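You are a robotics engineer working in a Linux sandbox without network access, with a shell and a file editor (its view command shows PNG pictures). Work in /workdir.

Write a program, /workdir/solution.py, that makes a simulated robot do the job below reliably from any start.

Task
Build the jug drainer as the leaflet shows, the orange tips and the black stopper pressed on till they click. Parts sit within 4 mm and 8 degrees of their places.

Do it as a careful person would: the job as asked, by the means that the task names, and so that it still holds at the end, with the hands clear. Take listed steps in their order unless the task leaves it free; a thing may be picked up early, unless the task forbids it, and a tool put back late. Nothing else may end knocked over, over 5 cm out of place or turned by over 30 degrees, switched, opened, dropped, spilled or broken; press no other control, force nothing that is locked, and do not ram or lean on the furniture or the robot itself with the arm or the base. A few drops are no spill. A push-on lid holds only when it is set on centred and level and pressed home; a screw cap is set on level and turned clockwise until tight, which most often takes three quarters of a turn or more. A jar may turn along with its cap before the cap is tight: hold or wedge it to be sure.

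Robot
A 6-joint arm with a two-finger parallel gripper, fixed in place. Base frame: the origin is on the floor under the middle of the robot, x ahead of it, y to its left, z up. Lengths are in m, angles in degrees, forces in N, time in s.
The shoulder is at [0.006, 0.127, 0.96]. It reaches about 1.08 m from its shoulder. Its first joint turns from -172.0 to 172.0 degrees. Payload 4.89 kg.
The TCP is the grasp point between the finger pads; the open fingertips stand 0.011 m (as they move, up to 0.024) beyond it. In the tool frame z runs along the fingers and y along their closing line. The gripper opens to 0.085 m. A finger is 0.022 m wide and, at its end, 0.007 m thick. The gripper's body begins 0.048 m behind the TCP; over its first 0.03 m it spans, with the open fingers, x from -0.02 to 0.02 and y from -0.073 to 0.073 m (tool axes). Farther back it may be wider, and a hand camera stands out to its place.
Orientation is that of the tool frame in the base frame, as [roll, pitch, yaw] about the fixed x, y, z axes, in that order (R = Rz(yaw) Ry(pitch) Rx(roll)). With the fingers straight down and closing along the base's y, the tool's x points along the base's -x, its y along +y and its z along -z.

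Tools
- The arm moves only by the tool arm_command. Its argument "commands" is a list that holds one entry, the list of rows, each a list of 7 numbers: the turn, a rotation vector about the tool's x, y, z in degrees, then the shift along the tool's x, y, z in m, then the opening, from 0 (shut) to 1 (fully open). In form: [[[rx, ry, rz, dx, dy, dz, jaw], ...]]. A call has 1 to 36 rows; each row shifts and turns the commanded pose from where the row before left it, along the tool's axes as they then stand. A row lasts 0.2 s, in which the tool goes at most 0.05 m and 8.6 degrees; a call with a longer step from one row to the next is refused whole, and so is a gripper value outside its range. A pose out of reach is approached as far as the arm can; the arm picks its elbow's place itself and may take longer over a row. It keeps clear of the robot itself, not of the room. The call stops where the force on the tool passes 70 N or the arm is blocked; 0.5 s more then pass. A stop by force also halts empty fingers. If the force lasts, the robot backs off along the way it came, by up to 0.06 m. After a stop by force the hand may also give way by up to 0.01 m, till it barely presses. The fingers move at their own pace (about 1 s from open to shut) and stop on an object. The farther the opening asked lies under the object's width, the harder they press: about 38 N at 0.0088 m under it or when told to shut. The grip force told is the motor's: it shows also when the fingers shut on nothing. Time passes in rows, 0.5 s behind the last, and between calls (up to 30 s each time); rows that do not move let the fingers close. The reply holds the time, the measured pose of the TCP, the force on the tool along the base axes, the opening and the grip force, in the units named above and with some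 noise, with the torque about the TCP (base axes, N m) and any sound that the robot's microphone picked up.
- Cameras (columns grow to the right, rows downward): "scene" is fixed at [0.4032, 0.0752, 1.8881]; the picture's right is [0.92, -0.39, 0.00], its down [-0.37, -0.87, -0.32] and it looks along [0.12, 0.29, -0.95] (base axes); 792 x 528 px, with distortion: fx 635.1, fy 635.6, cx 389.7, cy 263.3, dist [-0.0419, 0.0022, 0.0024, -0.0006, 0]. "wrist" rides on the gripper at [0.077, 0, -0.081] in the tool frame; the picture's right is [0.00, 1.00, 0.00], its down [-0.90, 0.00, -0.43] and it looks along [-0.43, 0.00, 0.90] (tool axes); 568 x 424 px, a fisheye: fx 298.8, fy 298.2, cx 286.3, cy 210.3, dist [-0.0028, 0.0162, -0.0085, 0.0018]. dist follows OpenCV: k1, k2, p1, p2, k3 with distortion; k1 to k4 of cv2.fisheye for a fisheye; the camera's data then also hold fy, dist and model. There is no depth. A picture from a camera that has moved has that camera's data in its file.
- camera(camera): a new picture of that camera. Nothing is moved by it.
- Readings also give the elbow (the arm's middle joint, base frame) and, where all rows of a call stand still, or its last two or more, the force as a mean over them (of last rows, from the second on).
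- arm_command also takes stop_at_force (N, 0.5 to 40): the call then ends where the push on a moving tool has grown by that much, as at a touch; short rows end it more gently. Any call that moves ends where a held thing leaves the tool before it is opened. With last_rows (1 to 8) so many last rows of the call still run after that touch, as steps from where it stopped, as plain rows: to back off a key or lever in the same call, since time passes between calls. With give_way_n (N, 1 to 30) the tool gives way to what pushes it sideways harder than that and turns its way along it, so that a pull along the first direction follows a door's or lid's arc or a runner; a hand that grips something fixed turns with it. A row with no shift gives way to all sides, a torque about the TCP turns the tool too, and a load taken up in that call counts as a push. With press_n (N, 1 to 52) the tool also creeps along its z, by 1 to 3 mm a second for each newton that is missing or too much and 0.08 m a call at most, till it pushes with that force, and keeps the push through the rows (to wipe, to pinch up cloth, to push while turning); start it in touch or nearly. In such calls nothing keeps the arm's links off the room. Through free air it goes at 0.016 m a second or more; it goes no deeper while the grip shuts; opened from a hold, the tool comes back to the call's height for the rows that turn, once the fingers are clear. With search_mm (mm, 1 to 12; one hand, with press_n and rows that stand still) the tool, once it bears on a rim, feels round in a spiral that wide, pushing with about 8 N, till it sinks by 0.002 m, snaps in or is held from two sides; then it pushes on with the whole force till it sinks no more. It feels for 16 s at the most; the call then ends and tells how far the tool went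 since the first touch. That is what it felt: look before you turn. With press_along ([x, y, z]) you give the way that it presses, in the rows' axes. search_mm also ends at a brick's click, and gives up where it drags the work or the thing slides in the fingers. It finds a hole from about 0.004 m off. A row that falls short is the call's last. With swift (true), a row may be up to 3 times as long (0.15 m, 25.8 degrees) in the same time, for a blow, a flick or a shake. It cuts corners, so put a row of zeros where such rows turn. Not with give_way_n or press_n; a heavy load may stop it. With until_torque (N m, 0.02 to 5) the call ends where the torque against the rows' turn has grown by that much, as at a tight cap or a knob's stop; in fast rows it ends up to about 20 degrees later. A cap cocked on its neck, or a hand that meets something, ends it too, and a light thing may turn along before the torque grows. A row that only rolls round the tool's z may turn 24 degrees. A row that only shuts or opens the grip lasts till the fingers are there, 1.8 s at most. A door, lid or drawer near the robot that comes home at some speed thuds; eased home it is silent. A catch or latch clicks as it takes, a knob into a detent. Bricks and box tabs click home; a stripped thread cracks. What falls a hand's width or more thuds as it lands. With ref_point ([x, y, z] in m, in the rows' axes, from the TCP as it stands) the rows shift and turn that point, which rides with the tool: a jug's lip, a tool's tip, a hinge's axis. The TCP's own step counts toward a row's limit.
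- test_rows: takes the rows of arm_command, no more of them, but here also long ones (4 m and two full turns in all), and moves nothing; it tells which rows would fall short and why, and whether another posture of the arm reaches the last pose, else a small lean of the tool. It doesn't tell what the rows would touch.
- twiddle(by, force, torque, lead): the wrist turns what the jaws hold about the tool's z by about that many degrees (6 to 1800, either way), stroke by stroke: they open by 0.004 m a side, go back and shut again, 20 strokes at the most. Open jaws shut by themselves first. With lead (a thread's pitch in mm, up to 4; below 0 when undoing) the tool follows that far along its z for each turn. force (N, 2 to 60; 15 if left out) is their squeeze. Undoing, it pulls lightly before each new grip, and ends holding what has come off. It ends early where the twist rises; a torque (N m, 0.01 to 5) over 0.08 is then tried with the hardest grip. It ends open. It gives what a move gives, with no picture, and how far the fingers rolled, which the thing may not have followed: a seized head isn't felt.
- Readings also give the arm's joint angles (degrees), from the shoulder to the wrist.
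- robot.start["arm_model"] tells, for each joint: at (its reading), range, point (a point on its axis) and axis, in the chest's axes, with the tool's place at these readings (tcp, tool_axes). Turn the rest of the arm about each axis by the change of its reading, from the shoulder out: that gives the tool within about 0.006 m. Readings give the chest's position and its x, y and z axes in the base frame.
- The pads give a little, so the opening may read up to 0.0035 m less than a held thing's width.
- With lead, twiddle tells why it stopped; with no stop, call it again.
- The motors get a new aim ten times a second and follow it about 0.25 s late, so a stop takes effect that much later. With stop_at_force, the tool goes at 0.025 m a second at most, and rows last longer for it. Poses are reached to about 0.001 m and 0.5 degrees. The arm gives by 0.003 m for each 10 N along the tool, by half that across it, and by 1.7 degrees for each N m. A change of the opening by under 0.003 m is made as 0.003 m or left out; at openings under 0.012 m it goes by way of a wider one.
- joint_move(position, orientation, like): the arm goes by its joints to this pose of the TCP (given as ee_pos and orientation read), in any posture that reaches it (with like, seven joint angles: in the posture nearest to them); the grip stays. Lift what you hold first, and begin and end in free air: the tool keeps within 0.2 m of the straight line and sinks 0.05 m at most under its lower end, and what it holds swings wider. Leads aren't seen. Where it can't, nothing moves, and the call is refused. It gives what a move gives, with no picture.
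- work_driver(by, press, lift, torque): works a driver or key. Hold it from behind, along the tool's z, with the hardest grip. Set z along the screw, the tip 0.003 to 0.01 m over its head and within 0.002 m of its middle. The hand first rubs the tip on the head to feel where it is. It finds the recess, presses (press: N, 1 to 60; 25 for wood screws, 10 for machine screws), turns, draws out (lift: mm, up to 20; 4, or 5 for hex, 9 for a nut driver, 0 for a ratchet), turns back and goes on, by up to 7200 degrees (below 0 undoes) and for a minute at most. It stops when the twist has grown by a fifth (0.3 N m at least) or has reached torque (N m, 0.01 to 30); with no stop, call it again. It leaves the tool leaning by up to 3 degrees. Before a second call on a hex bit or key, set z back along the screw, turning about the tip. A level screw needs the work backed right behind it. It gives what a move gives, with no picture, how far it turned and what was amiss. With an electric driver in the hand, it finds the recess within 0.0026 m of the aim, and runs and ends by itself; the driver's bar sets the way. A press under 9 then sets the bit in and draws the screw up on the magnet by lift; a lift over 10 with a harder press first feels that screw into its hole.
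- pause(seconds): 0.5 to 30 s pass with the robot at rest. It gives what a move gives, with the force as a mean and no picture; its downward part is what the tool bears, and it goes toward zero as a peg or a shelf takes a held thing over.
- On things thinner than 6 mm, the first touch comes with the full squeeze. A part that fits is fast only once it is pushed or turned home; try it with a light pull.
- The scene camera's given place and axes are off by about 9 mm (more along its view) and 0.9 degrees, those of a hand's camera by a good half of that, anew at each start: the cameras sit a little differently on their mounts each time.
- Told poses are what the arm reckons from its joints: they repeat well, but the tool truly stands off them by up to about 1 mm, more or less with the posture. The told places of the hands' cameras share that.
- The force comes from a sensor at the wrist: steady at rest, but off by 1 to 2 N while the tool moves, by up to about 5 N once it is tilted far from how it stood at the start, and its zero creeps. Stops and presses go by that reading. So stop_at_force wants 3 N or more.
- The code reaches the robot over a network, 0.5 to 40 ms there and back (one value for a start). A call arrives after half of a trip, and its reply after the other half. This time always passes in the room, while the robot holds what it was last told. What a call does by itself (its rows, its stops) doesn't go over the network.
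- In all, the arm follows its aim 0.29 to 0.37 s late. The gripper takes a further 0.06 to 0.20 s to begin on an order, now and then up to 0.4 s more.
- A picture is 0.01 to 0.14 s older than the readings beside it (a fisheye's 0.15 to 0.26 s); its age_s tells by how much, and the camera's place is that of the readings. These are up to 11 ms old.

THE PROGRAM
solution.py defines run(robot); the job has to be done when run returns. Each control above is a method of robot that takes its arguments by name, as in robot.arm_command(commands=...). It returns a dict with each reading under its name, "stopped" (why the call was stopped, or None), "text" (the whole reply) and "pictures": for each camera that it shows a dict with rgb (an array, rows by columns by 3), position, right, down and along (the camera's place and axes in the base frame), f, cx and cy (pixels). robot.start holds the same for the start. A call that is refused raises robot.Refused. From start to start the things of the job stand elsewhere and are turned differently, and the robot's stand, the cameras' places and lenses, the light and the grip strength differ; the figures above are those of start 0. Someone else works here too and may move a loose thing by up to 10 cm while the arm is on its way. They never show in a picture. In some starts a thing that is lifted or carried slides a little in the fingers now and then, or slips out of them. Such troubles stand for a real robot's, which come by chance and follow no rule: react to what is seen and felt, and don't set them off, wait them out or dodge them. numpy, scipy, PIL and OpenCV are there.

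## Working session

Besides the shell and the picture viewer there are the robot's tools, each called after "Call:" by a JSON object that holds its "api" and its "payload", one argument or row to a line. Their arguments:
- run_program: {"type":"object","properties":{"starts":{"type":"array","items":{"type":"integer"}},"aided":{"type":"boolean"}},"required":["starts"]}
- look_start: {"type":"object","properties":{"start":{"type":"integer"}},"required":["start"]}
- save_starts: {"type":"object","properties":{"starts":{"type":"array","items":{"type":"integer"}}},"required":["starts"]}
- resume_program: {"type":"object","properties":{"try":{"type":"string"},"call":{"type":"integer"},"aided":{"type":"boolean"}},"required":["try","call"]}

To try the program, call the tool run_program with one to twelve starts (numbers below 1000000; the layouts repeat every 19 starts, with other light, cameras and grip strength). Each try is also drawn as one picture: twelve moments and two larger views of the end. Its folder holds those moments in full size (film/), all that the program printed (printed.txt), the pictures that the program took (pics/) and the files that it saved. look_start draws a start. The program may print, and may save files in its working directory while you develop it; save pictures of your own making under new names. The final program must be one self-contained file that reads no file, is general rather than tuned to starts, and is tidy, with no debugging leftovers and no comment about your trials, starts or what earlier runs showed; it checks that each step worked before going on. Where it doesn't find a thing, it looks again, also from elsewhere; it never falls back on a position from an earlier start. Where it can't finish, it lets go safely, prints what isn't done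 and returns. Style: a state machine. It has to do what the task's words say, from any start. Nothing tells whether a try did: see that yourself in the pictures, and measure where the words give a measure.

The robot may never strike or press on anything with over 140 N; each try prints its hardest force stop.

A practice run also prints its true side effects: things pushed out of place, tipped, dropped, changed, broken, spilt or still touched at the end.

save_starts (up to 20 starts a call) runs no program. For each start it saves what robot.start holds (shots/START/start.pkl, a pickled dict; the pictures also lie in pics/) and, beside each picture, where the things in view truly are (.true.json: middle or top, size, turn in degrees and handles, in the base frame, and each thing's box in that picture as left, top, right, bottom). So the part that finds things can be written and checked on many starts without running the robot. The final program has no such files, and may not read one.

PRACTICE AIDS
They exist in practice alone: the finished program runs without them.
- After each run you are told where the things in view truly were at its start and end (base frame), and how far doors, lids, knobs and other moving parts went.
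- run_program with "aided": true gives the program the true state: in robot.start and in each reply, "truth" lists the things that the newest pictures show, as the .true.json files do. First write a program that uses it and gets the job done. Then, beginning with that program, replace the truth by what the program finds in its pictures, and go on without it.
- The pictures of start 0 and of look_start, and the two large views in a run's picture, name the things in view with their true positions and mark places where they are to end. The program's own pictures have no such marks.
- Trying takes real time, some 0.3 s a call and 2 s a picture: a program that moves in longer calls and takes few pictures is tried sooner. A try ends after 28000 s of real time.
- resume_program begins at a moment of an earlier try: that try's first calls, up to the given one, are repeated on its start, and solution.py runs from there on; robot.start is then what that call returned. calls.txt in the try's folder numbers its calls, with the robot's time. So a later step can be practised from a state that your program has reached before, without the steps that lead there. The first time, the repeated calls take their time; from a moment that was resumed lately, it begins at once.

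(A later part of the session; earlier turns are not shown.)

```bash
cd /workdir && cat src/d_plan.py src/e_hand.py
```

```text
# ---------------------------------------------------------------- room to move

SHOULDER = np.array([60.0, 0, 960])
CAMERA = np.array([77.0, 0, -81])
FULL_OPENING = 85
SPARE_OPENING = 13
LEAST_SPARE_OPENING = 7


def posture(poses):
    """The arm's three wrist points, the way its last joint counts from, and that joint's angle."""
    along = poses[..., :3, 2]
    wrist = origin(poses) - 242 * along
    radial = (wrist - SHOULDER) * (1, 1, 0)
    sine = np.minimum(134 / distance(radial, 0), 1)[..., None]
    sideways = sine * unit(radial) + np.sqrt(1 - sine ** 2) * np.cross(Z, unit(radial))
    back = unit(np.cross(sideways, along))
    points = np.stack([wrist, wrist + 100 * back, wrist + 100 * back - 134 * sideways], -2)
    roll = np.arctan2(np.sum(np.cross(along, back) * poses[..., :3, 0], -1), np.sum(back * poses[..., :3, 0], -1))
    return points, back, np.degrees(roll)


def strain(poses, rise):
    """How awkward these tool poses are for the arm, which must also be able to rise from them."""
    points, _, roll = posture(poses)
    offset = points[..., 2, :] - SHOULDER
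    stretch = np.maximum(distance(offset, 0), distance(offset + rise * Z, 0))
    lean = angle_between(poses[..., :3, 2], -Z)
    possible = (stretch < 808) & (distance(offset[..., :2], 0) > 170) & (abs(roll) < 160) & (lean < 64)
    return np.where(possible, (lean / 50) ** 2 + (roll / 180) ** 2 / 2 + ramp(stretch, 770, 808), np.inf)


def sweep(start, goal, shares):
    """Tool poses on the straight way between two, along which the last joint stays in its range."""
    poses = start + shares[:, None, None] * (goal - start)
    along = poses[:, :3, 2] = unit(poses[:, :3, 2])
    back = posture(poses)[1]
    roll = np.radians(np.interp(shares, [0, 1], [posture(start)[2], posture(goal)[2]]))[:, None]
    poses[:, :3, 0] = back * np.cos(roll) + np.cross(along, back) * np.sin(roll)
    poses[:, :3, 1] = np.cross(along, poses[:, :3, 0])
    return poses


def block(low, high, spacing):
    return grid(*[np.linspace(a, b, int(np.ceil((b - a) / spacing)) + 1) for a, b in zip(low, high)])


def finger_points(narrow, wide):
    """The room that the fingers' ends sweep between two openings."""
    tip = fingertip(narrow)
    one = np.vstack([block((-11, narrow / 2, tip - 14), (11, wide / 2 + 7, tip), 7),
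                     block((-11, narrow / 2, tip - 38), (11, wide / 2 + 13, tip - 22), 9)])
    return np.vstack([one, one * (1, -1, 1)])


def body_points(wide):
    """The room that the rest of the hand and its camera take."""
    link = block((-16, wide / 2 + 4, -38), (16, wide / 2 + 26, -26), 12)
    return np.vstack([link, link * (1, -1, 1), block((-20, -70, -72), (20, 70, -50), 14),
                      block((-36, -45, -150), (36, 45, -88), 19), lathe((20, -180), (42, -180), (42, -215)),
                      block((66, -16, -108), (98, 16, -78), 16), block((45, 0, -125), (85, 0, -110), 15)])


class Terrain:
    """The heights of all that is known to stand on the table, on a grid along the base."""
    CELL = 2.0
    CORNER = np.array([-900.0, -400])
    CLUTTER_BEGINS = 135
    CLUTTER_HEIGHT = 260

    def __init__(self, kit, boards, base, obstacles):
        self.kit = kit
        self.heights = np.zeros((400, 900), np.float32)
        for corners in boards:
            self.paint(corners)
        self.paint(apply(base, slab(174, 94, [FLOOR])))
        self.ground = self.heights.copy()
        self.paint(apply(base, TRAY.corners))
        self.paint(apply(base, slab(172, 92, [FLOOR])), hollow=True)
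        for piece in BASE.pieces:
            corners = piece.corners * (1, 1, 0) + FLOOR * Z if piece.hollow else piece.corners
            self.paint(apply(base, corners), piece.hollow)
        for corners in obstacles:
            self.paint(corners)
        self.snug, self.padded = (cv2.dilate(self.heights, cv2.getStructuringElement(cv2.MORPH_ELLIPSE, (size, size)))
                                  for size in (5, 11))
        behind = self.CORNER[1] + self.CELL * np.arange(400) - self.CLUTTER_BEGINS
        self.wary = np.maximum(self.padded, self.CLUTTER_HEIGHT * ramp(behind, 0, 50)[:, None])

    def paint(self, corners, hollow=False):
        local = apply(inverse(self.kit), corners)
        cells = np.round((local[:, :2] - self.CORNER) / self.CELL).astype(np.int32)
        inside = cv2.fillConvexPoly(np.zeros(self.heights.shape, np.uint8), cv2.convexHull(cells), 1) > 0
        top = local[:, 2].max()
        self.heights[inside] = top if hollow else np.maximum(self.heights[inside], top)

    def above(self, layer, points):
        """How high the points are over one of the layers."""
        local = (points - origin(self.kit)).astype(np.float32) @ self.kit[:3, :3].astype(np.float32)
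        column, row = (np.clip((local[..., axis] - self.CORNER[axis]) / self.CELL + 0.5, 0, size - 1).astype(np.int32)
                       for axis, size in enumerate(layer.shape[::-1]))
        return local[..., 2] - layer[row, column]

    def spots(self, local):
        """The points on the ground at these places, which are given along and across the base."""
        points = apply(self.kit, np.c_[local, np.zeros(len(local))])
        return points - self.above(self.ground, points)[:, None] * Z

    def arm_clearance(self, poses, layer):
        points = posture(poses)[0][..., None, :] + lathe((20, -58), (55, -35))[::4]
        return self.above(layer, points).min((-1, -2))

    def headroom(self, poses, opening, load=None):
        """How far the hand, and a load given by points in the tool's frame, could sink on the way."""
        points = np.vstack([finger_points(opening, opening), body_points(opening)] + ([] if load is None else [load]))
        return np.minimum(self.above(self.wary, apply(poses, points)).min(-1), self.arm_clearance(poses, self.wary))

    def cost(self, poses, width, wide):
        """How bad it is to shut or open the fingers between two openings at each of the poses."""
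        shape, poses = poses.shape[:-2], poses.reshape(-1, 4, 4)
        cost = strain(poses, 100) + (angle_between(poses[:, :3, 1], Z) - 90) ** 2 / 400
        left = np.flatnonzero(cost < np.inf)
        fingers = apply(poses[left], finger_points(width, wide))
        room, near = (self.above(layer, fingers).min(-1, initial=99) for layer in (self.heights, self.snug))
        cost[left] += np.where(room < 0.7, np.inf, 0.1 * ramp(room, 2, 0.7) + ramp(near, 0.7, -3))
        left = np.flatnonzero(cost < np.inf)
        body = apply(poses[left], body_points(wide))
        room, near, doubtful = (np.minimum(self.above(layer, body).min(-1, initial=99), self.arm_clearance(poses[left], layer))
                                for layer in (self.snug, self.padded, self.wary))
        cost[left] += np.where(room < 2, np.inf, ramp(near, 12, 2) + 3 * (near < 2) + np.maximum(-doubtful, 0) / 30)
        return cost.reshape(shape)


# ---------------------------------------------------------------- grips

@dataclass
class Plan:
    """How to take a part and where to put it: the tool's pose in the part's frame, and the part's poses."""
    cost: float
    grip: np.ndarray
    width: float
    opening: float
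    start: np.ndarray
    end: np.ndarray
    final: bool
    slide: float = 0


def grips(kind, hold):
    """The tool poses in the part's frame that make this hold, and how poor a grip each one is."""
    start, end = np.array(hold.line, float)
    contact = np.linspace(start, end, int(distance(start, end)) * 2 + 1)
    aim, slant, depth = grid(hold.aims, np.arange(-180, 180, 7.5), np.arange(-10.5, 18.1, 1.5)).T
    tip = fingertip(hold.width)
    ahead = -X if hold.axis @ Z else -Z
    poses = (shift(start + aim[:, None] * (end - start)) @ frame(0 * Z, np.c_[np.cross(hold.axis, ahead), hold.axis, ahead])
             @ turn(Y, -slant) @ shift((depth - tip)[:, None] * Z))
    x, _, z = np.moveaxis(apply(inverse(poses), contact), -1, 0)
    overlap = ((abs(x) < 11) & (z < tip) & (z > tip - 37)).sum(1) / 2
    x, y, z = np.moveaxis(apply(inverse(poses), kind.surface), -1, 0)
    beside = abs(y) - hold.width / 2
    in_the_way = (abs(x) < 12.5) & (z < tip + 1) & (beside > 1) & (beside < 25 + tip - z) | (abs(x) < 25) & (z < -32)
    cost = (hold.cost + 4 * ramp(overlap, min(22, distance(start, end)), 0) ** 2 + 0.04 * (18 - depth)
            + np.minimum(abs(slant - hold.slant), 90) / 60 + abs(aim - hold.aims[0]))
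    usable = (overlap >= 2.5) & ~in_the_way.any(1)
    return poses[usable], cost[usable]


def alike(kind, pose):
    """All poses in which the part looks as in this one; a round one has a level y axis in the first."""
    if kind.round and angle_between(pose[:3, 2], Z) % 179 > 1:
        level = unit(np.cross(Z, pose[:3, 2]))
        pose = frame(origin(pose), np.c_[np.cross(level, pose[:3, 2]), level, pose[:3, 2]])
    poses = pose @ turn(Z, np.arange(kind.spins) * 360 / kind.spins)
    return np.concatenate([poses, poses @ kind.flip]) if kind.reversible else poses


def aversion(tools, shunned):
    """The extra cost of tool poses that are like those that have failed."""
    return sum(3 * ((distance(origin(tools), origin(tool)) < 15) & (distance(tools[..., :3, :3], tool[:3, :3]).max(-1) < 0.3))
               for tool in shunned)


def plan_move(kind, pose, ends, penalties, terrain, shunned, final=False, tight=False):
    """The cheapest plan that takes the part from its pose to one of the ends, or None.
    In a tight spot, makeshift holds will do, and the fingers open less."""
    starts, plans = alike(kind, pose), []
    turning = (3 - np.einsum("aij,bij->ab", starts[:, :3, :3], ends[:, :3, :3])) / 12
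    for hold in [*kind.holds, *kind.makeshifts] if tight else kind.holds:
        opening = hold.width + (LEAST_SPARE_OPENING if tight else SPARE_OPENING)
        poses, costs = grips(kind, hold)
        tools = starts @ poses[:, None]
        taking = terrain.cost(tools, hold.width, opening) + aversion(tools, shunned)
        left = np.flatnonzero(taking.min(1) < np.inf)
        if len(left):
            putting = terrain.cost(ends @ poses[left, None], hold.width, opening) + penalties
            total = costs[left, None, None] + taking[left, :, None] + putting[:, None] + turning
            grip, start, end = cheapest = np.unravel_index(total.argmin(), total.shape)
            plans.append(Plan(total[cheapest], poses[left[grip]], hold.width, opening, starts[start], ends[end], final))
    return min((plan for plan in plans if plan.cost < np.inf), key=lambda plan: plan.cost, default=None)



def plan_shove(kind, pose, terrain, terrain_with_part, shunned):
    """A pose for the shut fingers beside the part, and a level way for them that shoves the part
    to where it has more room; or None."""
    body, middle = apply(pose, kind.surface), apply(pose, kind.middle)
    floor = body[:, 2].min()
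    heading, lean, setback = grid(np.arange(0, 360, 15), [140, 160, 180, 200, 220], [17, 27]).T
    turns = turn(Z, heading) @ turn(Y, lean)
    lowest = apply(turns, finger_points(0, 0))[..., 2].min(1)
    turns = shift(np.c_[-fingertip(0) * turns[:, :2, 2], floor + 2.5 - lowest]) @ turns
    options = []
    for ahead in (terrain.kit @ turn(Z, np.arange(0, 360, 15)))[:, :3, 0]:
        in_line = abs((body - middle) @ np.cross(Z, ahead)) < 12
        rear = middle * (1, 1, 0) + ((body - middle) @ ahead)[in_line].min(initial=0) * ahead
        tools = shift(rear - setback[:, None] * ahead) @ turns
        cost = terrain_with_part.cost(tools, 0, 0) + aversion(tools, shunned)
        for length in range(10, 131, 10):
            before, after = (abs(apply(inverse(terrain.kit), middle + step * ahead)[1]) for step in (0, length))
            moved, ways = body + length * ahead, (length + setback - 9)[:, None] * ahead
            cost = np.maximum(cost, terrain.cost(shift(ways) @ tools, 0, 0))
            if terrain.above(terrain.heights, moved).min() < -2.5 or after > max(before, 100) or cost.min() == np.inf:
                break
            around = moved[::7, None] * (1, 1, 0) + lathe((12, floor + 3), (45, floor + 60))[::2]
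            crowding = (terrain.above(terrain.heights, around) < 0).mean()
            if length >= 30:
                options.append((-cost.min() - 40 * crowding - length / 100, (tools[cost.argmin()], ways[cost.argmin()])))
    return best(options)[1]

# ---------------------------------------------------------------- the hand

class Slipped(Exception):
    """The held part has left the fingers."""


class Blocked(Exception):
    """The arm did not get where it was sent."""


class Hand:
    """The arm, its gripper and its camera. Rows count from the commanded pose, so that is kept in aim."""

    def __init__(self, robot):
        self.robot = robot
        self.mount = np.eye(4)
        self.white = None
        self.opening = FULL_OPENING
        self.held_width = None
        self.clicked = False
        self.read(robot.start)
        self.aim = self.pose
        self.bracket = inverse(self.pose) @ told_pose(robot.start["pictures"]["wrist"])

    def read(self, reply):
        axes = Rotation.from_euler("xyz", reply["orientation"], degrees=True).as_matrix()
        self.pose = frame(1000 * np.array(reply["ee_pos"]), axes)
        self.gap = 1000 * reply["finger_gap"]
        self.force = np.array(reply["ft_force"])
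        self.stopped = reply.get("stopped")
        self.clicked |= any(sound in str(reply.get("heard")) for sound in ("snap", "click"))

    def send(self, steps, **options):
        rows = [[*map(float, step), self.opening / FULL_OPENING] for step in steps]
        self.read(self.robot.arm_command(commands=[rows], **options))
        if self.stopped:
            self.aim = self.pose
        self.check_load()

    def check_load(self):
        if self.held_width and ("left the tool" in str(self.stopped) or self.gap < self.held_width - 2.5):
            self.held_width = None
            raise Slipped

    def move(self, goal, pace=40.0, touch=None):
        """Goes straight to a pose, by at most pace in a row. With touch, a force in N, it stops at a
        push of that size, and tells whether it did."""
        shares = np.linspace(0, 1, 41)
        way = sweep(self.aim, goal, shares)
        effort = np.cumsum([0] + [max(distance(origin(a), origin(b)) / pace, distance(rotation_vector(a, b), 0) / 7.5, 1e-6)
                                  for a, b in zip(way, way[1:])])
        times = np.linspace(0, 1, int(effort[-1] * (1 if touch else 1.5)) + 2)
        if not touch:
            times = np.r_[times ** 2 * (3 - 2 * times), 1]
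        way = sweep(self.aim, goal, np.interp(times * effort[-1], effort, shares))
        steps = [np.r_[rotation_vector(a, b), origin(inverse(a) @ b) / 1000] for a, b in zip(way, way[1:])]
        for first in range(0, len(steps), 36):
            self.send(steps[first:first + 36], **({"stop_at_force": touch} if touch else {}))
            if self.stopped and touch:
                return True
            if self.stopped:
                raise Blocked
        error = np.r_[origin(inverse(goal) @ self.pose), rotation_vector(goal, self.pose)]
        if distance(error[:3], 0) > 6 or distance(error[3:], 0) > 3:
            self.aim = self.pose
            raise Blocked
        settled = distance(origin(goal), origin(way[0])) < 45
        self.aim = goal @ nudge(error * (1 if distance(error[:3], 0) > 2.5 else 0.3 * settled))
        return False

    def rise(self, height, pace=25.0):
        self.move(shift(height * Z) @ self.aim, pace)

    def travel(self, goal, terrain, load=None, margin=35):
        """Goes up, across and down again, so that hand and load pass over everything by the margin."""
        way = sweep(self.aim, goal, np.linspace(0, 1, 60))
        needed = origin(way)[:, 2] + margin - terrain.headroom(way, max(self.gap, self.opening), load)
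        ends = origin(way)[[0, -1], 2]
        if np.all(needed <= origin(way)[:, 2] + 5):
            self.move(goal)
            return
        halves = np.maximum([needed[:31].max(), needed[30:].max()], ends.min())
        if abs(halves[0] - halves[1]) < 70:
            halves[:] = halves.max()
        for station, half in ((0, 0), (30, 0), (30, 1), (-1, 1)) if np.ptp(halves) else ((0, 0), (-1, 1)):
            pose = shift(max(halves[half] - origin(way[station])[2], 0) * Z) @ way[station]
            if abs(pose - self.aim).max() > 0.05:
                self.move(pose, 40 if load is None else 30)
        cramped = load is not None or needed[-1] > ends[1] + margin - 10
        if halves[1] > ends[1] + 0.05 and self.move(goal, 22, touch=12 if cramped else None):
            raise Blocked

    def open(self, opening):
        self.held_width = None
        if abs(min(opening, FULL_OPENING) - self.opening) > 0.1:
            self.opening = min(opening, FULL_OPENING)
            self.send(np.zeros((2, 6)))

    def take(self, width):
        """Shuts the fingers, and tells whether a thing of about this width is between them."""
        self.open(0)
        if max(width - 5, width / 2) < self.gap < width + 3:
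            self.held_width = self.gap
        self.clicked = False
        return self.held_width is not None

    def press(self, force, **options):
        down = [float(share) for share in -self.aim[2, :3]]
        self.send(np.zeros((10, 6)), press_n=force, press_along=down, **options)
        self.send([np.r_[0, 0, 0, -np.array(down) * 0.0004 * max(self.force[2], 0)], np.zeros(6)])
        self.aim = self.pose

    def look(self, camera="wrist"):
        shot = self.robot.camera(camera=camera)["pictures"][camera]
        if camera != "wrist":
            return Picture(shot, np.eye(4))
        self.pose = told_pose(shot) @ inverse(self.bracket)
        return Picture(shot, self.mount, self.white, self.pose, self.gap)
```

```bash
cd /workdir && sed -n 1,280p src/f_job.py
```

```text
# ---------------------------------------------------------------- the job

@dataclass(eq=False)
class Part:
    """One of the kit's parts: its pose if that is known, the place that it was first taken from,
    and the number of its seat once it is built in."""
    kind: Kind
    pose: np.ndarray = None
    source: np.ndarray = None
    seat: int = None

    @property
    def middle(self):
        return apply(self.pose, self.kind.middle)

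    @property
    def tilt(self):
        tilt = angle_between(self.pose[:3, 2], Z)
        return min(tilt, 180 - tilt) if self.kind.reversible else tilt


class Builder:
    """The state machine. Each state is a method that returns the next one, or None at the end.

    find_base > calibrate > survey > choose > locate > pick > carry > align > insert > verify > choose ...
    A part that is not where it was leads to seek. One that cannot go straight to its seat passes through
    set_down or shove and is located anew; one that has not clicked passes through press_home. A slip leads
    to recover, a blocked arm to back_off. After rough going, and when no step is left, inspect looks the
    drainer over; give_up ends a job that cannot be finished.
    """
    MOST_ATTEMPTS = 22
    MOST_REPAIRS = 6
    USUAL_TABLE_HEIGHT = 710

    def __init__(self, robot):
        self.robot = robot
        self.hand = Hand(robot)
        self.home = self.hand.pose
        self.parts = [Part(kind) for kind in LEAFLET_ORDER for _ in kind.seats]
        self.base = self.kit = self.first_pictures = None
        self.kind = self.seat = self.part = self.plan = None
        self.boards, self.jigs, self.empty_places, self.shunned = [], [], [], []
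        self.attempts = self.insertions = self.blocks = self.surveys = self.repairs = 0

    def run(self):
        state = self.find_base
        while state:
            try:
                state = state()
            except Slipped:
                state = self.recover
            except (Blocked, self.robot.Refused):
                state = self.back_off

    # ------------------------------------------------------------ what is known

    def known(self, without=None):
        return [part for part in self.parts if part.pose is not None and part is not without]

    def known_pieces(self, without=None):
        return [(apply(part.pose if part.seat is None else self.seat_pose(part.kind, part.seat), piece.corners), piece.material)
                for part in self.known(without) for piece in part.kind.pieces if piece.facing is None]

    def terrain(self, without=None):
        return Terrain(self.kit, self.boards, self.base, self.jigs + [corners for corners, _ in self.known_pieces(without)])

    def open_steps(self):
        built = {(part.kind, part.seat) for part in self.parts}
        return [(kind, seat) for kind in LEAFLET_ORDER for seat in range(len(kind.seats)) if (kind, seat) not in built]

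    def seat_pose(self, kind, seat):
        return self.base @ shift(kind.seats[seat])

    def open_seats_near(self, point, radius):
        return [seat for kind, seat in self.open_steps()
                if kind is self.kind and distance(origin(self.seat_pose(kind, seat))[:2], point[:2]) < radius]

    def credit(self, part, score, pose):
        """The score of a sighting of the part, less what speaks against it: that another part or a jig is there,
        that the place has proved empty, or that it looked the same before the part was taken from elsewhere."""
        kind, middle = part.kind, apply(pose, part.kind.middle)
        taken = [(other.middle, max(18, 0.6 * kind.radius) if other.kind is kind and other.seat is None else 12)
                 for other in self.known(without=part)]
        taken += [(jig.mean(0), 14) for jig in self.jigs] + [(place, 8) for place in self.empty_places]
        if any(distance(middle, place) < radius for place, radius in taken):
            return 0
        if part.source is None or distance(middle, part.source) < kind.radius:
            return score
        return score - 0.7 * match(kind, pose[None], self.first_pictures, 2.5)[0]

    def best_sighting(self, part, sightings):
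        """Of (score, pose) pairs, the pose that is most surely this part's, or None."""
        least = part.kind.least_score
        score, pose = best((self.credit(part, score, pose), pose) for score, pose in sightings if score > least)
        return pose if score > least else None

    def spots_near(self, point, radius):
        offsets = grid(*[np.arange(-radius, radius + 1, 3)] * 2)
        return self.terrain().spots(apply(inverse(self.kit), point)[:2] + offsets[distance(offsets, 0) <= radius])

    # ------------------------------------------------------------ looking

    def look_at(self, target, reach, heading=0, lean=0, side=0):
        """Takes a picture of a point from about this distance and direction, as near as the arm can get."""
        terrain = self.terrain()
        changes = grid([0, -30, 30], [0, -12, 12, 24, 36], [0, -10, 10, -20, 20], [1, 1.15, 1.35, 1.6, 2])
        turns = (turn(Z, bearing(self.kit[:3, 1]) + heading + changes[:, 0]) @ turn(Y, 180)
                 @ turn(X, side + changes[:, 2]) @ turn(Y, -lean - changes[:, 1]))
        poses = shift(target) @ turns @ shift(-CAMERA - reach * changes[:, 3:] * unit(np.array([-0.2, 0, 1])))
        cost = (abs(changes[:, :3]) / (40, 20, 15)).sum(1) + 4 * np.log(changes[:, 3]) + strain(poses, 40)
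        cost += np.maximum(30 - terrain.headroom(poses, FULL_OPENING), 0) / 2
        self.hand.travel(poses[cost.argmin()], terrain, margin=25)
        self.hand.open(FULL_OPENING)
        return self.hand.look()

    def look_closely(self, part):
        """Two pictures of a part from left and right; of a lying one also a third, of its nearer end."""
        reach = 170 + part.kind.radius
        pictures = [self.look_at(part.middle, reach, lean=15, side=side) for side in (-18, 18)]
        if 45 < part.tilt < 150:
            along, across = unit((inverse(self.kit) @ part.pose)[:2, 2]) * 45
            pictures.append(self.look_at(part.middle, reach, lean=abs(across) - 8, side=np.sign(across) * along))
        return pictures

    def discount_known(self, pictures):
        for corners, material in self.known_pieces():
            for picture in pictures:
                picture.discount(corners, material)

    def rise_clear(self):
        self.hand.rise(max(origin(self.kit)[2] + 220 - origin(self.hand.aim)[2], 0))

    def adopt_base(self, pose):
        self.base = level(pose)
        away = self.base[:3, 1] @ (origin(self.base) - SHOULDER) > 0
        self.kit = self.base if away else self.base @ turn(Z, 180)

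    # ------------------------------------------------------------ states: finding the kit

    def find_base(self):
        hand = self.hand
        spots = grid(np.arange(-300, 1000, 16), np.arange(-1000, 1000, 16), [self.USUAL_TABLE_HEIGHT])
        spots = spots[abs(distance(spots[:, :2], 0) - 700) < 350]
        for swing in (0, 35, -35, 70, -70):
            hand.move(shift(100 * Z) @ turn(Z, swing) @ self.home)
            guesses = [(*best(search(TRAY, [picture], spots, [0], step=16)), origin(picture.camera))
                       for picture in (hand.look("scene"), hand.look())]
            for score, pose, eye in sorted(guesses, key=lambda guess: -guess[0]):
                if score < TRAY.least_score:
                    break
                ray = origin(pose) - eye
                self.adopt_base(shift(ray / ray[2] * (self.USUAL_TABLE_HEIGHT - origin(pose)[2])) @ pose)
                pictures = [self.look_at(origin(self.base), 430, side=side) for side in (-15, 15)]
                near = origin(self.base) + grid(*[np.arange(-100, 101, 10)] * 2, np.arange(-60, 61, 20))
                score, pose = best(search(TRAY, pictures, near, [0], step=8))
                if score > TRAY.least_score + 0.2:
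                    self.adopt_base(pose)
                    hand.white = np.mean([picture.white for picture in pictures], 0)
                    return self.calibrate
        return self.give_up

    def calibrate(self):
        """Measures the camera's mount and the base, from four sides."""
        for reach in (260, 300, 235):
            pictures = [self.look_at(apply(self.kit, (0, -10, FLOOR)), reach, *direction)
                        for direction in ((0, -25, 0), (80, -15, 15), (0, 10, 0), (-80, -15, -15))]
            score, (base, mount) = best(fit_base_and_mount(shift(rise * Z) @ self.base, pictures, reaches)
                                        for rise in (0, 7, -7) for reaches in ((16, 12, 8, 6, 4), (8, 6, 4)))
            if score > 0.48:
                self.hand.mount = mount
                self.adopt_base(base)
                return self.survey
        return self.give_up

    def survey(self):
        """Scans the table for the boards and for the parts whose places are not known."""
        first = self.surveys == 0
        lean, stagger = ((0, 0), (-15, 60), (12, -40))[self.surveys % 3]
        self.rise_clear()
        pictures = [self.look_at(apply(self.kit, (x + stagger, -35, 0)), 330, lean=lean) for x in range(-480, 600, 118)]
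        self.surveys += 1
        if first:
            self.first_pictures, self.boards = pictures, find_boards(self.kit, pictures)
        self.discount_known(pictures)
        spots = self.terrain().spots(grid(np.arange(-660, 780, 3), np.arange(-210, 160 if first else 250, 3)))
        for kind in LEAFLET_ORDER if first else [self.kind]:
            sightings = search(kind, pictures, spots, [0] if first else kind.rests)
            for part in self.parts:
                if part.kind is kind and part.pose is None:
                    part.pose = self.best_sighting(part, sightings)
                    if first and kind.jig and part.pose is not None:
                        foot = level(part.pose)
                        foot[2, 3] = origin(self.kit)[2] + BOARD_HEIGHT
                        self.jigs.append(apply(foot, slab(*kind.jig[:2], [0, kind.jig[2]])))
        self.empty_places = []
        return self.choose

    # ------------------------------------------------------------ states: building in one part

    def choose(self):
        """Takes up the leaflet's next step, with the nearest loose part of its kind."""
        steps = self.open_steps()
        if not steps:
            return self.inspect
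        if steps[0] != (self.kind, self.seat):
            self.kind, self.seat = steps[0]
            self.attempts, self.blocks, self.shunned, self.empty_places, self.part = 0, 0, [], [], None
        self.attempts += 1
        if self.attempts > self.MOST_ATTEMPTS:
            return self.give_up
        loose = [part for part in self.known() if part.kind is self.kind and part.seat is None]
        if not loose:
            self.attempts += 4
            return self.survey
        if self.part not in loose:
            self.part = min(loose, key=lambda part: distance(part.middle, origin(self.seat_pose(self.kind, self.seat))))
        return self.locate

    def locate(self):
        """Measures the part from close by, and finds which way up it is."""
        part, kind = self.part, self.kind
        pictures = self.look_closely(part)
        for seat in self.open_seats_near(part.middle, 12):
            if self.sits(part, seat, pictures):
                self.seat = seat
                return self.press_home if kind.clicks else self.verify
        spots = self.spots_near(part.middle, 12)
        spots = np.vstack([spots, spots * (1, 1, 0) + apply(part.pose, kind.corners)[:, 2].min() * Z])
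        guesses = [part.pose] + [self.best_sighting(part, search(kind, pictures, spots, [tilt])) for tilt in kind.rests]
        pose = refine(kind, [guess for guess in guesses if guess is not None], pictures, self.terrain(), part.source is None)
        if self.credit(part, match(kind, pose[None], pictures, 1.5)[0], pose) < 0.8 * kind.least_score:
            self.empty_places.append(part.middle)
            return self.seek
        part.pose = pose
        for seat in self.open_seats_near(part.middle, 5) if kind.clicks else []:
            if abs(part.middle - apply(self.seat_pose(kind, seat), kind.middle))[2] < 12:
                self.seat = seat
                return self.press_home
        return self.pick

    def seek(self):
        """Looks for the part round about its last place: in the seats, lying flat, and then leaning."""
        part, kind = self.part, self.kind
        place, part.pose = part.middle * (1, 1, 0) + origin(self.kit) * Z, None
        self.rise_clear()
        pictures = [self.look_at(place, 310, lean=lean, side=side) for lean, side in ((5, -20), (-18, 0), (5, 20))]
        seats = self.open_seats_near(place, 170)
        for seat in seats:
            found = Part(kind)
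            self.sits(found, seat, pictures)
            if found.pose is not None and self.credit(part, 1, found.pose) > 0.6:
                part.pose = found.pose
                return self.choose
        self.discount_known(pictures)
        spots = self.spots_near(place, 170)
        spots = np.vstack([spots, spots[spots[:, 2] > origin(self.kit)[2] + 15] + 13 * Z,
                           *(origin(self.seat_pose(kind, seat)) + block((-6, -6, 0), (6, 6, 68), 4) for seat in seats)])
        for tilts in (kind.rests, kind.leanings):
            part.pose = self.best_sighting(part, search(kind, pictures, spots, tilts))
            if part.pose is not None:
                return self.choose
        return self.survey

    def free_place(self, terrain):
        """A point on the bare table beside the kit, with room round it."""
        places = apply(self.kit, grid(np.arange(480, 700, 10), [-40, -20, 0], [0]))
        around = places[:, None] + lathe((0, 0), (40, 0), (70, 0), (100, 0))
        crowding = (terrain.above(terrain.heights, around) < -1).sum(1)
        return places[(crowding + distance(places, origin(self.kit)) / 100).argmin()]

    def make_plan(self, part, terrain, shunned, look_ahead=True):
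        """A plan that builds the part in, or else one that sets it down where it can be taken better:
        upright, lying, or just as it is."""
        kind, plans = self.kind, []
        if kind.jig or part.tilt < 45:
            ends = alike(kind, shift(kind.let_go * Z) @ self.seat_pose(kind, self.seat))
            plans.append(plan_move(kind, part.pose, ends, 0, terrain, shunned, final=True))
            if plans[0] and plans[0].cost < 7:
                return plans[0]
        place = self.free_place(terrain)
```

```bash
cd /workdir && sed -n 281,530p src/f_job.py; cat dev/h_drop.py; cat dev/y_dev.py; cat dev/mk.sh
```

```text
        places = shift(place + Z) @ turn(Z, np.arange(0, 360, 30))
        in_the_open = distance(part.middle, place) < 70
        if not kind.jig and (part.tilt > 45 or not in_the_open):
            ends = np.concatenate([places @ attitudes(kind, tilt, np.inf)[0] for tilt in (0, *kind.topples_upright)])
            plans.append(plan_move(kind, part.pose, ends, 3, terrain, shunned))
        lying = min(kind.rests, key=lambda tilt: abs(tilt - 90))
        if look_ahead and abs(lying - 90) < 5:
            ends = places[::2] @ attitudes(kind, lying, np.inf)[0]
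            sequels = [self.make_plan(Part(kind, end), terrain, [], look_ahead=False) for end in ends]
            penalties = np.array([3 + sequel.cost if sequel else np.inf for sequel in sequels])
            plans.append(plan_move(kind, part.pose, ends, penalties, terrain, shunned))
        if look_ahead and not in_the_open and not any(plans):
            bottom = part.middle * (1, 1, 0) + apply(part.pose, kind.corners)[:, 2].min() * Z
            plans.append(plan_move(kind, part.pose, places @ shift(-bottom) @ part.pose, 0, terrain, shunned, tight=True))
        return min(filter(None, plans), key=lambda plan: plan.cost, default=None)

    def pick(self):
        hand, part, kind = self.hand, self.part, self.kind
        self.plan = plan = self.make_plan(part, self.terrain(without=part), self.shunned)
        if plan is None:
            return self.shove
        self.shunned.append(plan.start @ plan.grip)
        hand.travel(shift(55 * Z) @ plan.start @ plan.grip, self.terrain(), margin=25)
        picture = hand.look()
        pose = fit(kind, plan.start, [picture], [1.5, 1.5, 0.2, 0.3, 0.3, 0.5], (4, 3, 2))
        if match(kind, pose[None], [picture], 1.5, shown=0.3)[0] < 0.6 * kind.least_score:
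            return self.choose
        tool = pose @ plan.grip
        hand.open(plan.opening)
        hand.move(shift(28 * Z) @ tool)
        if hand.move(tool, 3, touch=5):
            if origin(hand.pose)[2] > origin(tool)[2] + 4:
                hand.rise(45, 10)
                return self.choose
            hand.rise(0.7 + fingertip(plan.width) - fingertip(hand.gap))
        if not hand.take(plan.width):
            self.release()
            return self.choose
        self.shunned.pop()
        self.insertions = 0
        part.source = part.middle if part.source is None else part.source
        plan.grip = shift((origin(hand.pose) - origin(tool))[2] * pose[2, :3]) @ plan.grip
        hand.rise(20, 10)
        return self.carry if plan.final else self.set_down

    def carry_to(self, pose):
        load = apply(inverse(self.plan.grip), self.kind.surface)
        self.hand.travel(pose @ self.plan.grip, self.terrain(without=self.part), load, margin=22 + 25 * min(self.blocks, 3))

    def carry(self):
        self.carry_to(shift((self.kind.entry - self.kind.let_go + 20) * Z) @ self.plan.end)
        return self.align

    def measure_grip(self, picture):
        """The part's pose in the fingers. It may have slid down, unless a touch has told its height, or swung."""
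        hand = self.hand
        sideways = unit(hand.pose[:3, 1] * (1, 1, 0))
        pivot = frame(apply(hand.pose, 10 * Z), np.c_[np.cross(sideways, Z), sideways, Z])
        slides = [0] if self.insertions else np.arange(-18, 2, 1.5)
        slips = grid([-2, 0, 2], [0], slides, [0], np.arange(-15, 15.1, 0.5), [0])
        poses = pivot @ nudge(slips) @ inverse(pivot) @ hand.pose @ inverse(self.plan.grip)
        scores = match(self.kind, poses, [picture], 2.5, shown=0.15) - (abs(slips) / (40, 1, 300, 1, 80, 1)).sum(1)
        sway = np.degrees(0.25 / self.kind.radius)
        return fit(self.kind, poses[scores.argmax()], [picture], [0.15, 0.05, 0.3, sway / 3, sway, 0.1], (3, 2, 2), pivot)

    def align(self):
        """Measures the base and how the part sits in the fingers, and brings the part over its seat."""
        hand, kind, plan = self.hand, self.kind, self.plan
        for _ in range(3):
            picture = hand.look()
            base = level(fit(BASE, self.base, [picture], [1, 1, 0.01, 0.01, 0.01, 0.1]))
            plan.end, self.base = base @ inverse(self.base) @ plan.end, base
            pose = self.measure_grip(picture)
            plan.slide += origin(hand.pose @ inverse(plan.grip))[2] - origin(pose)[2]
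            plan.grip = inverse(pose) @ hand.pose
            goal = shift((kind.entry - kind.let_go + 9) * Z) @ plan.end
            miss = distance(apply(pose, kind.corners)[:, :2], apply(goal, kind.corners)[:, :2]).max()
            hand.move(goal @ plan.grip, 10)
            if miss < 2:
                break
        return self.insert

    def insert(self):
        """Lowers the part till it touches, feels for its seat if need be, and lets go only once it is in."""
        hand, kind, plan = self.hand, self.kind, self.plan
        goal, rim = plan.end @ plan.grip, kind.entry - kind.let_go

        def height():
            return origin(hand.pose)[2] - origin(goal)[2]

        def is_in():
            return hand.clicked or height() < 4 or height() + plan.slide < (rim - 1.7 if kind.clicks else min(0.55 * rim, 22))

        touched = hand.move(shift(-(plan.slide + 6) * Z) @ goal, 2.5, touch=5)
        touch = height()
        if touched and not is_in() and (self.insertions or not kind.jig):
            hand.press(10, search_mm=4)
        if (touched or kind.let_go) and is_in():
            if not kind.let_go and not hand.clicked:
                hand.press(30 if kind.clicks else 8)
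            self.part.pose = self.seat_pose(kind, self.seat)
            self.release()
            return self.press_home if kind.clicks and not hand.clicked else self.verify
        slid = max(touch - rim, -plan.slide)
        plan.grip, plan.slide = shift(slid * plan.end[2, :3]) @ plan.grip, plan.slide + slid
        hand.rise(rim + slid + 9 - height(), 8)
        self.insertions += 1
        if self.insertions < 3:
            return self.align
        plan.end, plan.final = plan.start, False
        return self.set_down

    def release(self):
        self.hand.open(self.plan.opening)
        self.hand.aim = self.hand.pose
        self.hand.rise(50)

    def press_home(self):
        """Presses the part on from above with the shut fingers, and feels how high it then stands."""
        hand, part = self.hand, self.part
        top = apply(self.seat_pose(self.kind, self.seat), 2 * self.kind.middle)
        tools = shift(top + fingertip(0) * Z) @ turn(Z, np.arange(0, 360, 30)) @ turn(Y, 180)
        tool = tools[self.terrain(without=part).cost(tools, 0, 0).argmin()]
        hand.travel(shift(30 * Z) @ tool, self.terrain(), margin=20)
        hand.open(0)
        hand.clicked = False
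        touched = hand.move(shift(-4 * Z) @ tool, 2, touch=5)
        if touched:
            hand.press(38)
        height = origin(hand.pose)[2] - origin(tool)[2]
        hand.rise(40)
        if hand.clicked or touched and height < 2:
            part.seat = self.seat
            return self.choose
        self.empty_places.append(part.middle)
        return self.seek

    def sits(self, part, seat, pictures):
        """Measures a part near a seat, and tells whether it sits in it."""
        kind, wanted = part.kind, self.seat_pose(part.kind, seat)
        starts = nudge(grid([0], [0], np.arange(0, min(kind.entry, 15) + 1, 3), [0], [0], [0])) @ np.eye(4)
        starts = wanted @ starts
        poses, scores = climb(kind.crown, starts, pictures, [0.5, 0.5, 1, 2.5, 2.5, 1], [2.5, 2, 1.5, 1.5], starts)
        pose = poses[(scores - np.arange(len(poses)) / 100).argmax()]
        pose = fit(kind.crown, pose, pictures, [0.3, 0.3, 1, 1, 1, 1], pivot=shift(origin(pose)))
        if match(kind.crown, pose[None], pictures, 1.5)[0] < 0.48:
            return False
        part.pose = pose @ kind.flip if kind in (POST, HOLDER) and is_upside_down(kind, pose, pictures) else pose
        offset = part.middle - apply(wanted, kind.middle)
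        return distance(np.maximum(offset, (-99, -99, 0)), 0) < 4 and part.tilt < 6 + 120 / kind.radius

    def verify(self):
        if self.sits(self.part, self.seat, self.look_closely(self.part)):
            self.part.seat = self.seat
        return self.choose

    # ------------------------------------------------------------ states: trouble and the end

    def set_down(self):
        self.carry_to(shift(30 * Z) @ self.plan.end)
        self.hand.move(shift(-4 * Z) @ self.plan.end @ self.plan.grip, 2, touch=4)
        self.part.pose = self.plan.end
        self.release()
        return self.inspect if self.insertions or self.blocks else self.choose

    def shove(self):
        """Shoves a part that the fingers cannot get round to where they can."""
        hand, part, terrain = self.hand, self.part, self.terrain()
        plan = plan_shove(part.kind, part.pose, self.terrain(without=part), terrain, self.shunned)
        if plan is None:
            self.attempts += 2
            self.empty_places.append(part.middle)
            return self.seek
        tool, way = plan
        self.shunned.append(tool)
        hand.open(0)
        hand.travel(shift(30 * Z) @ tool, terrain, margin=25)
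        if hand.move(shift(-1.5 * Z) @ tool, 3, touch=4):
            hand.rise(1)
        start = origin(hand.aim)
        hand.move(shift(way) @ hand.aim, 5, touch=6)
        gone = (origin(hand.aim) - start) * (1, 1, 0)
        part.source = part.middle if part.source is None else part.source
        part.pose = shift(gone - unit(gone) * min(12, distance(gone, 0))) @ part.pose
        hand.move(shift(50 * Z - 6 * unit(way)) @ hand.aim, 15)
        return self.inspect

    def recover(self):
        """A part has slipped out: lets it come to rest, and looks for it where it fell."""
        self.part.pose = self.hand.pose @ inverse(self.plan.grip)
        self.hand.open(self.plan.opening)
        self.robot.pause(seconds=2)
        self.hand.rise(50)
        return self.seek

    def back_off(self):
        """Draws a blocked arm up from things, or, high over them, in toward its first place."""
        hand = self.hand
        self.attempts += 1
        self.blocks += bool(hand.stopped)
        if self.attempts > self.MOST_ATTEMPTS or self.kit is None:
            return self.give_up
        high = origin(hand.pose)[2] > origin(self.kit)[2] + 250
        hand.move(shift(70 * unit((origin(self.home) - origin(hand.aim)) * (1, 1, 0)) if high else 45 * Z) @ hand.aim, 10)
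        if hand.held_width:
            return self.carry if self.plan.final else self.set_down
        return self.inspect if self.surveys else self.find_base

    def inspect(self):
        """Looks over the base and what is built, with the hand clear; what is out of place is taken up again."""
        self.rise_clear()
        pictures = [self.look_at(apply(self.kit, (x, -10, 60)), 290, lean=lean, side=side)
                    for x, lean, side in ((-90, 15, 15), (0, -10, 0), (90, 15, -15))]
        self.base = follow_base(self.base, pictures)
        capped = [part.seat for part in self.parts if part.kind is TIP]
        for part in self.parts:
            if part.seat is None or part.kind.clicks or part.kind is POST and part.seat in capped:
                continue
            part.pose = self.seat_pose(part.kind, part.seat)
            if not self.sits(replace(part), part.seat, pictures) and not self.sits(part, part.seat, self.look_closely(part)):
                part.seat = None
                self.repairs += 1
        if not self.open_steps():
            print("The jug drainer is built.")
            return None
        return self.give_up if self.repairs > self.MOST_REPAIRS else self.choose

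    def give_up(self):
        """Puts back what is in the hand, draws the hand away and tells what is left to do."""
        try:
            if self.hand.held_width:
                self.plan.end = self.plan.start
                self.set_down()
            if self.kit is not None:
                self.rise_clear()
        except (Slipped, Blocked, self.robot.Refused):
            self.hand.open(FULL_OPENING)
        print("Not done:", ", ".join(f"{kind.name} {seat + 1}" for kind, seat in self.open_steps()))


def run(robot):
    Builder(robot).run()

_R=[None];_DROP=[None];_DONE=set();_SKIP=[0]
_send=Hand.send
def _s(h,steps,**o):
    if _DROP[0] is not None and h.held_width and 'press_n' not in o:
        if _DROP[0]<len(steps):
            n=_DROP[0];_DROP[0]=None
            rows=[[*map(float,s),(h.opening if i<n else min(h.gap+8,85))/85] for i,s in enumerate(list(steps[:n+3]))]
            rows=(rows+[[0]*6+[min(h.gap+8,85)/85]]*2)[:36]
            h.opening=min(h.gap+8,85);h.read(h.robot.arm_command(commands=[rows]));h.aim=h.pose;h.held_width=None
            say('   DROPPED at',apply(inverse(_B[0].kit),origin(h.pose)));raise Slipped
        _DROP[0]-=len(steps)
    return _send(h,steps,**o)
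Hand.send=_s
def _HOOK(b,name,nxt):
    if _R[0] is None: _R[0]=np.random.default_rng(int(b.robot.start['pictures']['scene']['rgb'].sum()))
    key=(b.kind and b.kind.name,b.seat)
    if name=='pick' and b.hand.held_width and key not in _DONE:
        _DONE.add(key)
        if _R[0].random()<(0.6 if len(b.kind.seats)>1 else 1): _DROP[0]=int(_R[0].integers(0,42))
    if name in('align','set_down'): _DROP[0]=None
    if name=='give_up' and b.kind:
        _SKIP[0]+=1
        for k in {POST:[POST,COLLAR,TIP],HOLDER:[HOLDER,DIVIDER]}.get(b.kind,[b.kind]): b.parts.append(Part(k,b.seat_pose(k,b.seat),b.seat))
        b.inspections=9
        return b.choose
    return nxt


# ======================= dev harness
import pickle as _pk, time as _tm, traceback as _tb
np.set_printoptions(precision=1,suppress=True,linewidth=200)
_LOG=[];_OUT=[];_B=[None];_ST=['']
def say(*a): _OUT.append(' '.join(str(x) for x in a))
class _Proxy:
    def __init__(s,r): s.r=r;s.start=r.start;s.Refused=r.Refused;s.last=r.start;s.n=0
    def __getattr__(s,name):
        f=getattr(s.r,name)
        def g(**k):
            s.n+=1
            try: o=f(**k)
            except s.r.Refused as e: say('   REFUSED',e);raise
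            if 'ee_pos' in o: s.last=o
            if name=='camera':
                b=_B[0];c=dict(o['pictures'][k['camera']]);c['png']=cv2.imencode('.png',c.pop('rgb'))[1]
                _LOG.append(dict(tag=_ST[0],call=s.n,cam=c,tool=b.hand.pose,gap=b.hand.gap,truth=o.get('truth'),mount=b.hand.mount,white=b.hand.white,base=b.base,kind=b.kind and b.kind.name,seat=b.seat,pose=b.part and b.part.pose,grip=b.plan and b.plan.grip,keys=list(o)))
            x={a:v for a,v in o.items() if a in('heard','stopped') and v or a.startswith('the tool')}
            if x or 'press_n' in k: say('   >',s.n,{a:v for a,v in k.items() if a!='commands'},str(x)[:230],o.get('ft_force'),'z %.1f'%(1000*o['ee_pos'][2]) if 'ee_pos' in o else '')
            return o
        return g
def _where(b,T,k):
    return '%s tilt %.0f'%(apply(inverse(b.kit)@T,k.middle),angle_between(T[:3,2],Z))
def _truth(b,kind,near):
    names={'post':'jug post','collar':'splash collar','orange tip':'post tip','hoop':'lid hoop','stopper':'drain stopper','divider':'holder divider'}
    c=[t for l in [l for l in _LOG if l['tag']!='state'][-2:] for t in l['truth'] or [] if t['name']==names.get(kind.name,kind.name)]
    if not c: return ''
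    t=min(c,key=lambda t:distance(np.array(t['centre'])*1000,near));return 'ERR %s true tilt %d'%(near-np.array(t['centre'])*1000,t['tilt'])
def _snap(b):
    import copy
    d={k:v for k,v in vars(b).items() if k not in('robot','hand','parts','part','kind','plan','_g','first_pictures')}
    d['parts']=[dict(vars(p),kind=p.kind.name) for p in b.parts];d['part']=b.parts.index(b.part) if b.part in b.parts else None
    d['kind']=b.kind and b.kind.name;d['plan']=b.plan and vars(b.plan);d['hand']={k:v for k,v in vars(b.hand).items() if k!='robot'}
    return copy.deepcopy(d)
def _restore(b,d):
    import copy
    d=copy.deepcopy(d);K={k.name:k for k in LEAFLET_ORDER};vars(b.hand).update(d.pop('hand'));vars(b).update(d)
    b.parts=[Part(**dict(p,kind=K[p['kind']])) for p in d['parts']];b.part=None if d['part'] is None else b.parts[d['part']]
    b.kind=K.get(d['kind']);b.plan=d['plan'] and Plan(**d['plan']);b._g=b.plan and b.plan.grip
def _wrap(name):
    f=getattr(Builder,name)
    def g(b):
        _ST[0]=name;r=b.robot;t=_tm.process_time();say('%s call %d t=%.0f %s %s'%(name.upper(),r.n,r.last['clock'],b.kind.name if b.kind else '',b.seat))
        _LOG.append(dict(tag='state',name=name,call=r.n,snap=_snap(b),truth=None))
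        try: nxt=f(b)
        except (Slipped,Blocked) as e: say('   EXC',type(e).__name__,'err',origin(b.hand.pose),_tb.extract_tb(e.__traceback__)[1].line[:70]);raise
        if name in('locate','verify','seek') and b.part and b.part.pose is not None: say('  ',_where(b,b.part.pose,b.kind),_truth(b,b.kind,b.part.middle),'seat',b.part.seat)
        if name=='calibrate': say('   mount',origin(b.hand.mount),rotation_vector(np.eye(4),b.hand.mount),'base',origin(b.base))
        if name=='survey':
            for p in [p for p in b.parts if b.kind in(None,p.kind) and p.seat is None]: say('    ',p.kind.name,p.pose is not None and _where(b,p.pose,p.kind))
        if name=='pick' and b.plan:
            p=b.plan;say('   plan cost %.1f final %s w %s lean %.0f->%.0f gap %.1f'%(p.cost,p.final,p.width,angle_between((p.start@p.grip)[:3,2],-Z),angle_between((p.end@p.grip)[:3,2],-Z),b.hand.gap),origin(p.grip));b._g=p.grip
        if name=='align': d=inverse(b._g)@b.plan.grip;say('   slip',origin(d),rotation_vector(np.eye(4),d),'goal z %.1f'%origin(b.plan.end@b.plan.grip)[2])
        if _tm.process_time()-t>3: say('   cpu %.0f'%(_tm.process_time()-t))
        return _HOOK(b,name,nxt)
    setattr(Builder,name,g)
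for _n in('shove find_base calibrate survey choose locate seek pick carry align insert press_home set_down verify recover back_off inspect give_up').split(): _wrap(_n)
_move=Hand.move
def _m(h,goal,pace=40.,touch=None):
    r=_move(h,goal,pace,touch);e=origin(h.pose)-origin(goal)
    if not r and distance(e,0)>1.3: say('   lag',e,pace)
    return r
Hand.move=_m
def _HOOK(b,name,nxt): return nxt
def run(robot):
    r=_Proxy(robot);b=_B[0]=Builder(r)
    try: b.run()
    except Exception: say(_tb.format_exc());print(_tb.format_exc()[-600:])
    finally:
        _pk.dump(_LOG,open('log.pkl','wb'));open('o.txt','w').write('\n'.join(_OUT))
#!/bin/bash
cd /workdir; cat src/[a-x]_*.py > solution.py
[ "$1" = final ] && exit
cat dev/y_dev.py >> solution.py
[ -n "$1" ] && cat "$1" >> solution.py
python -c "import solution"
```

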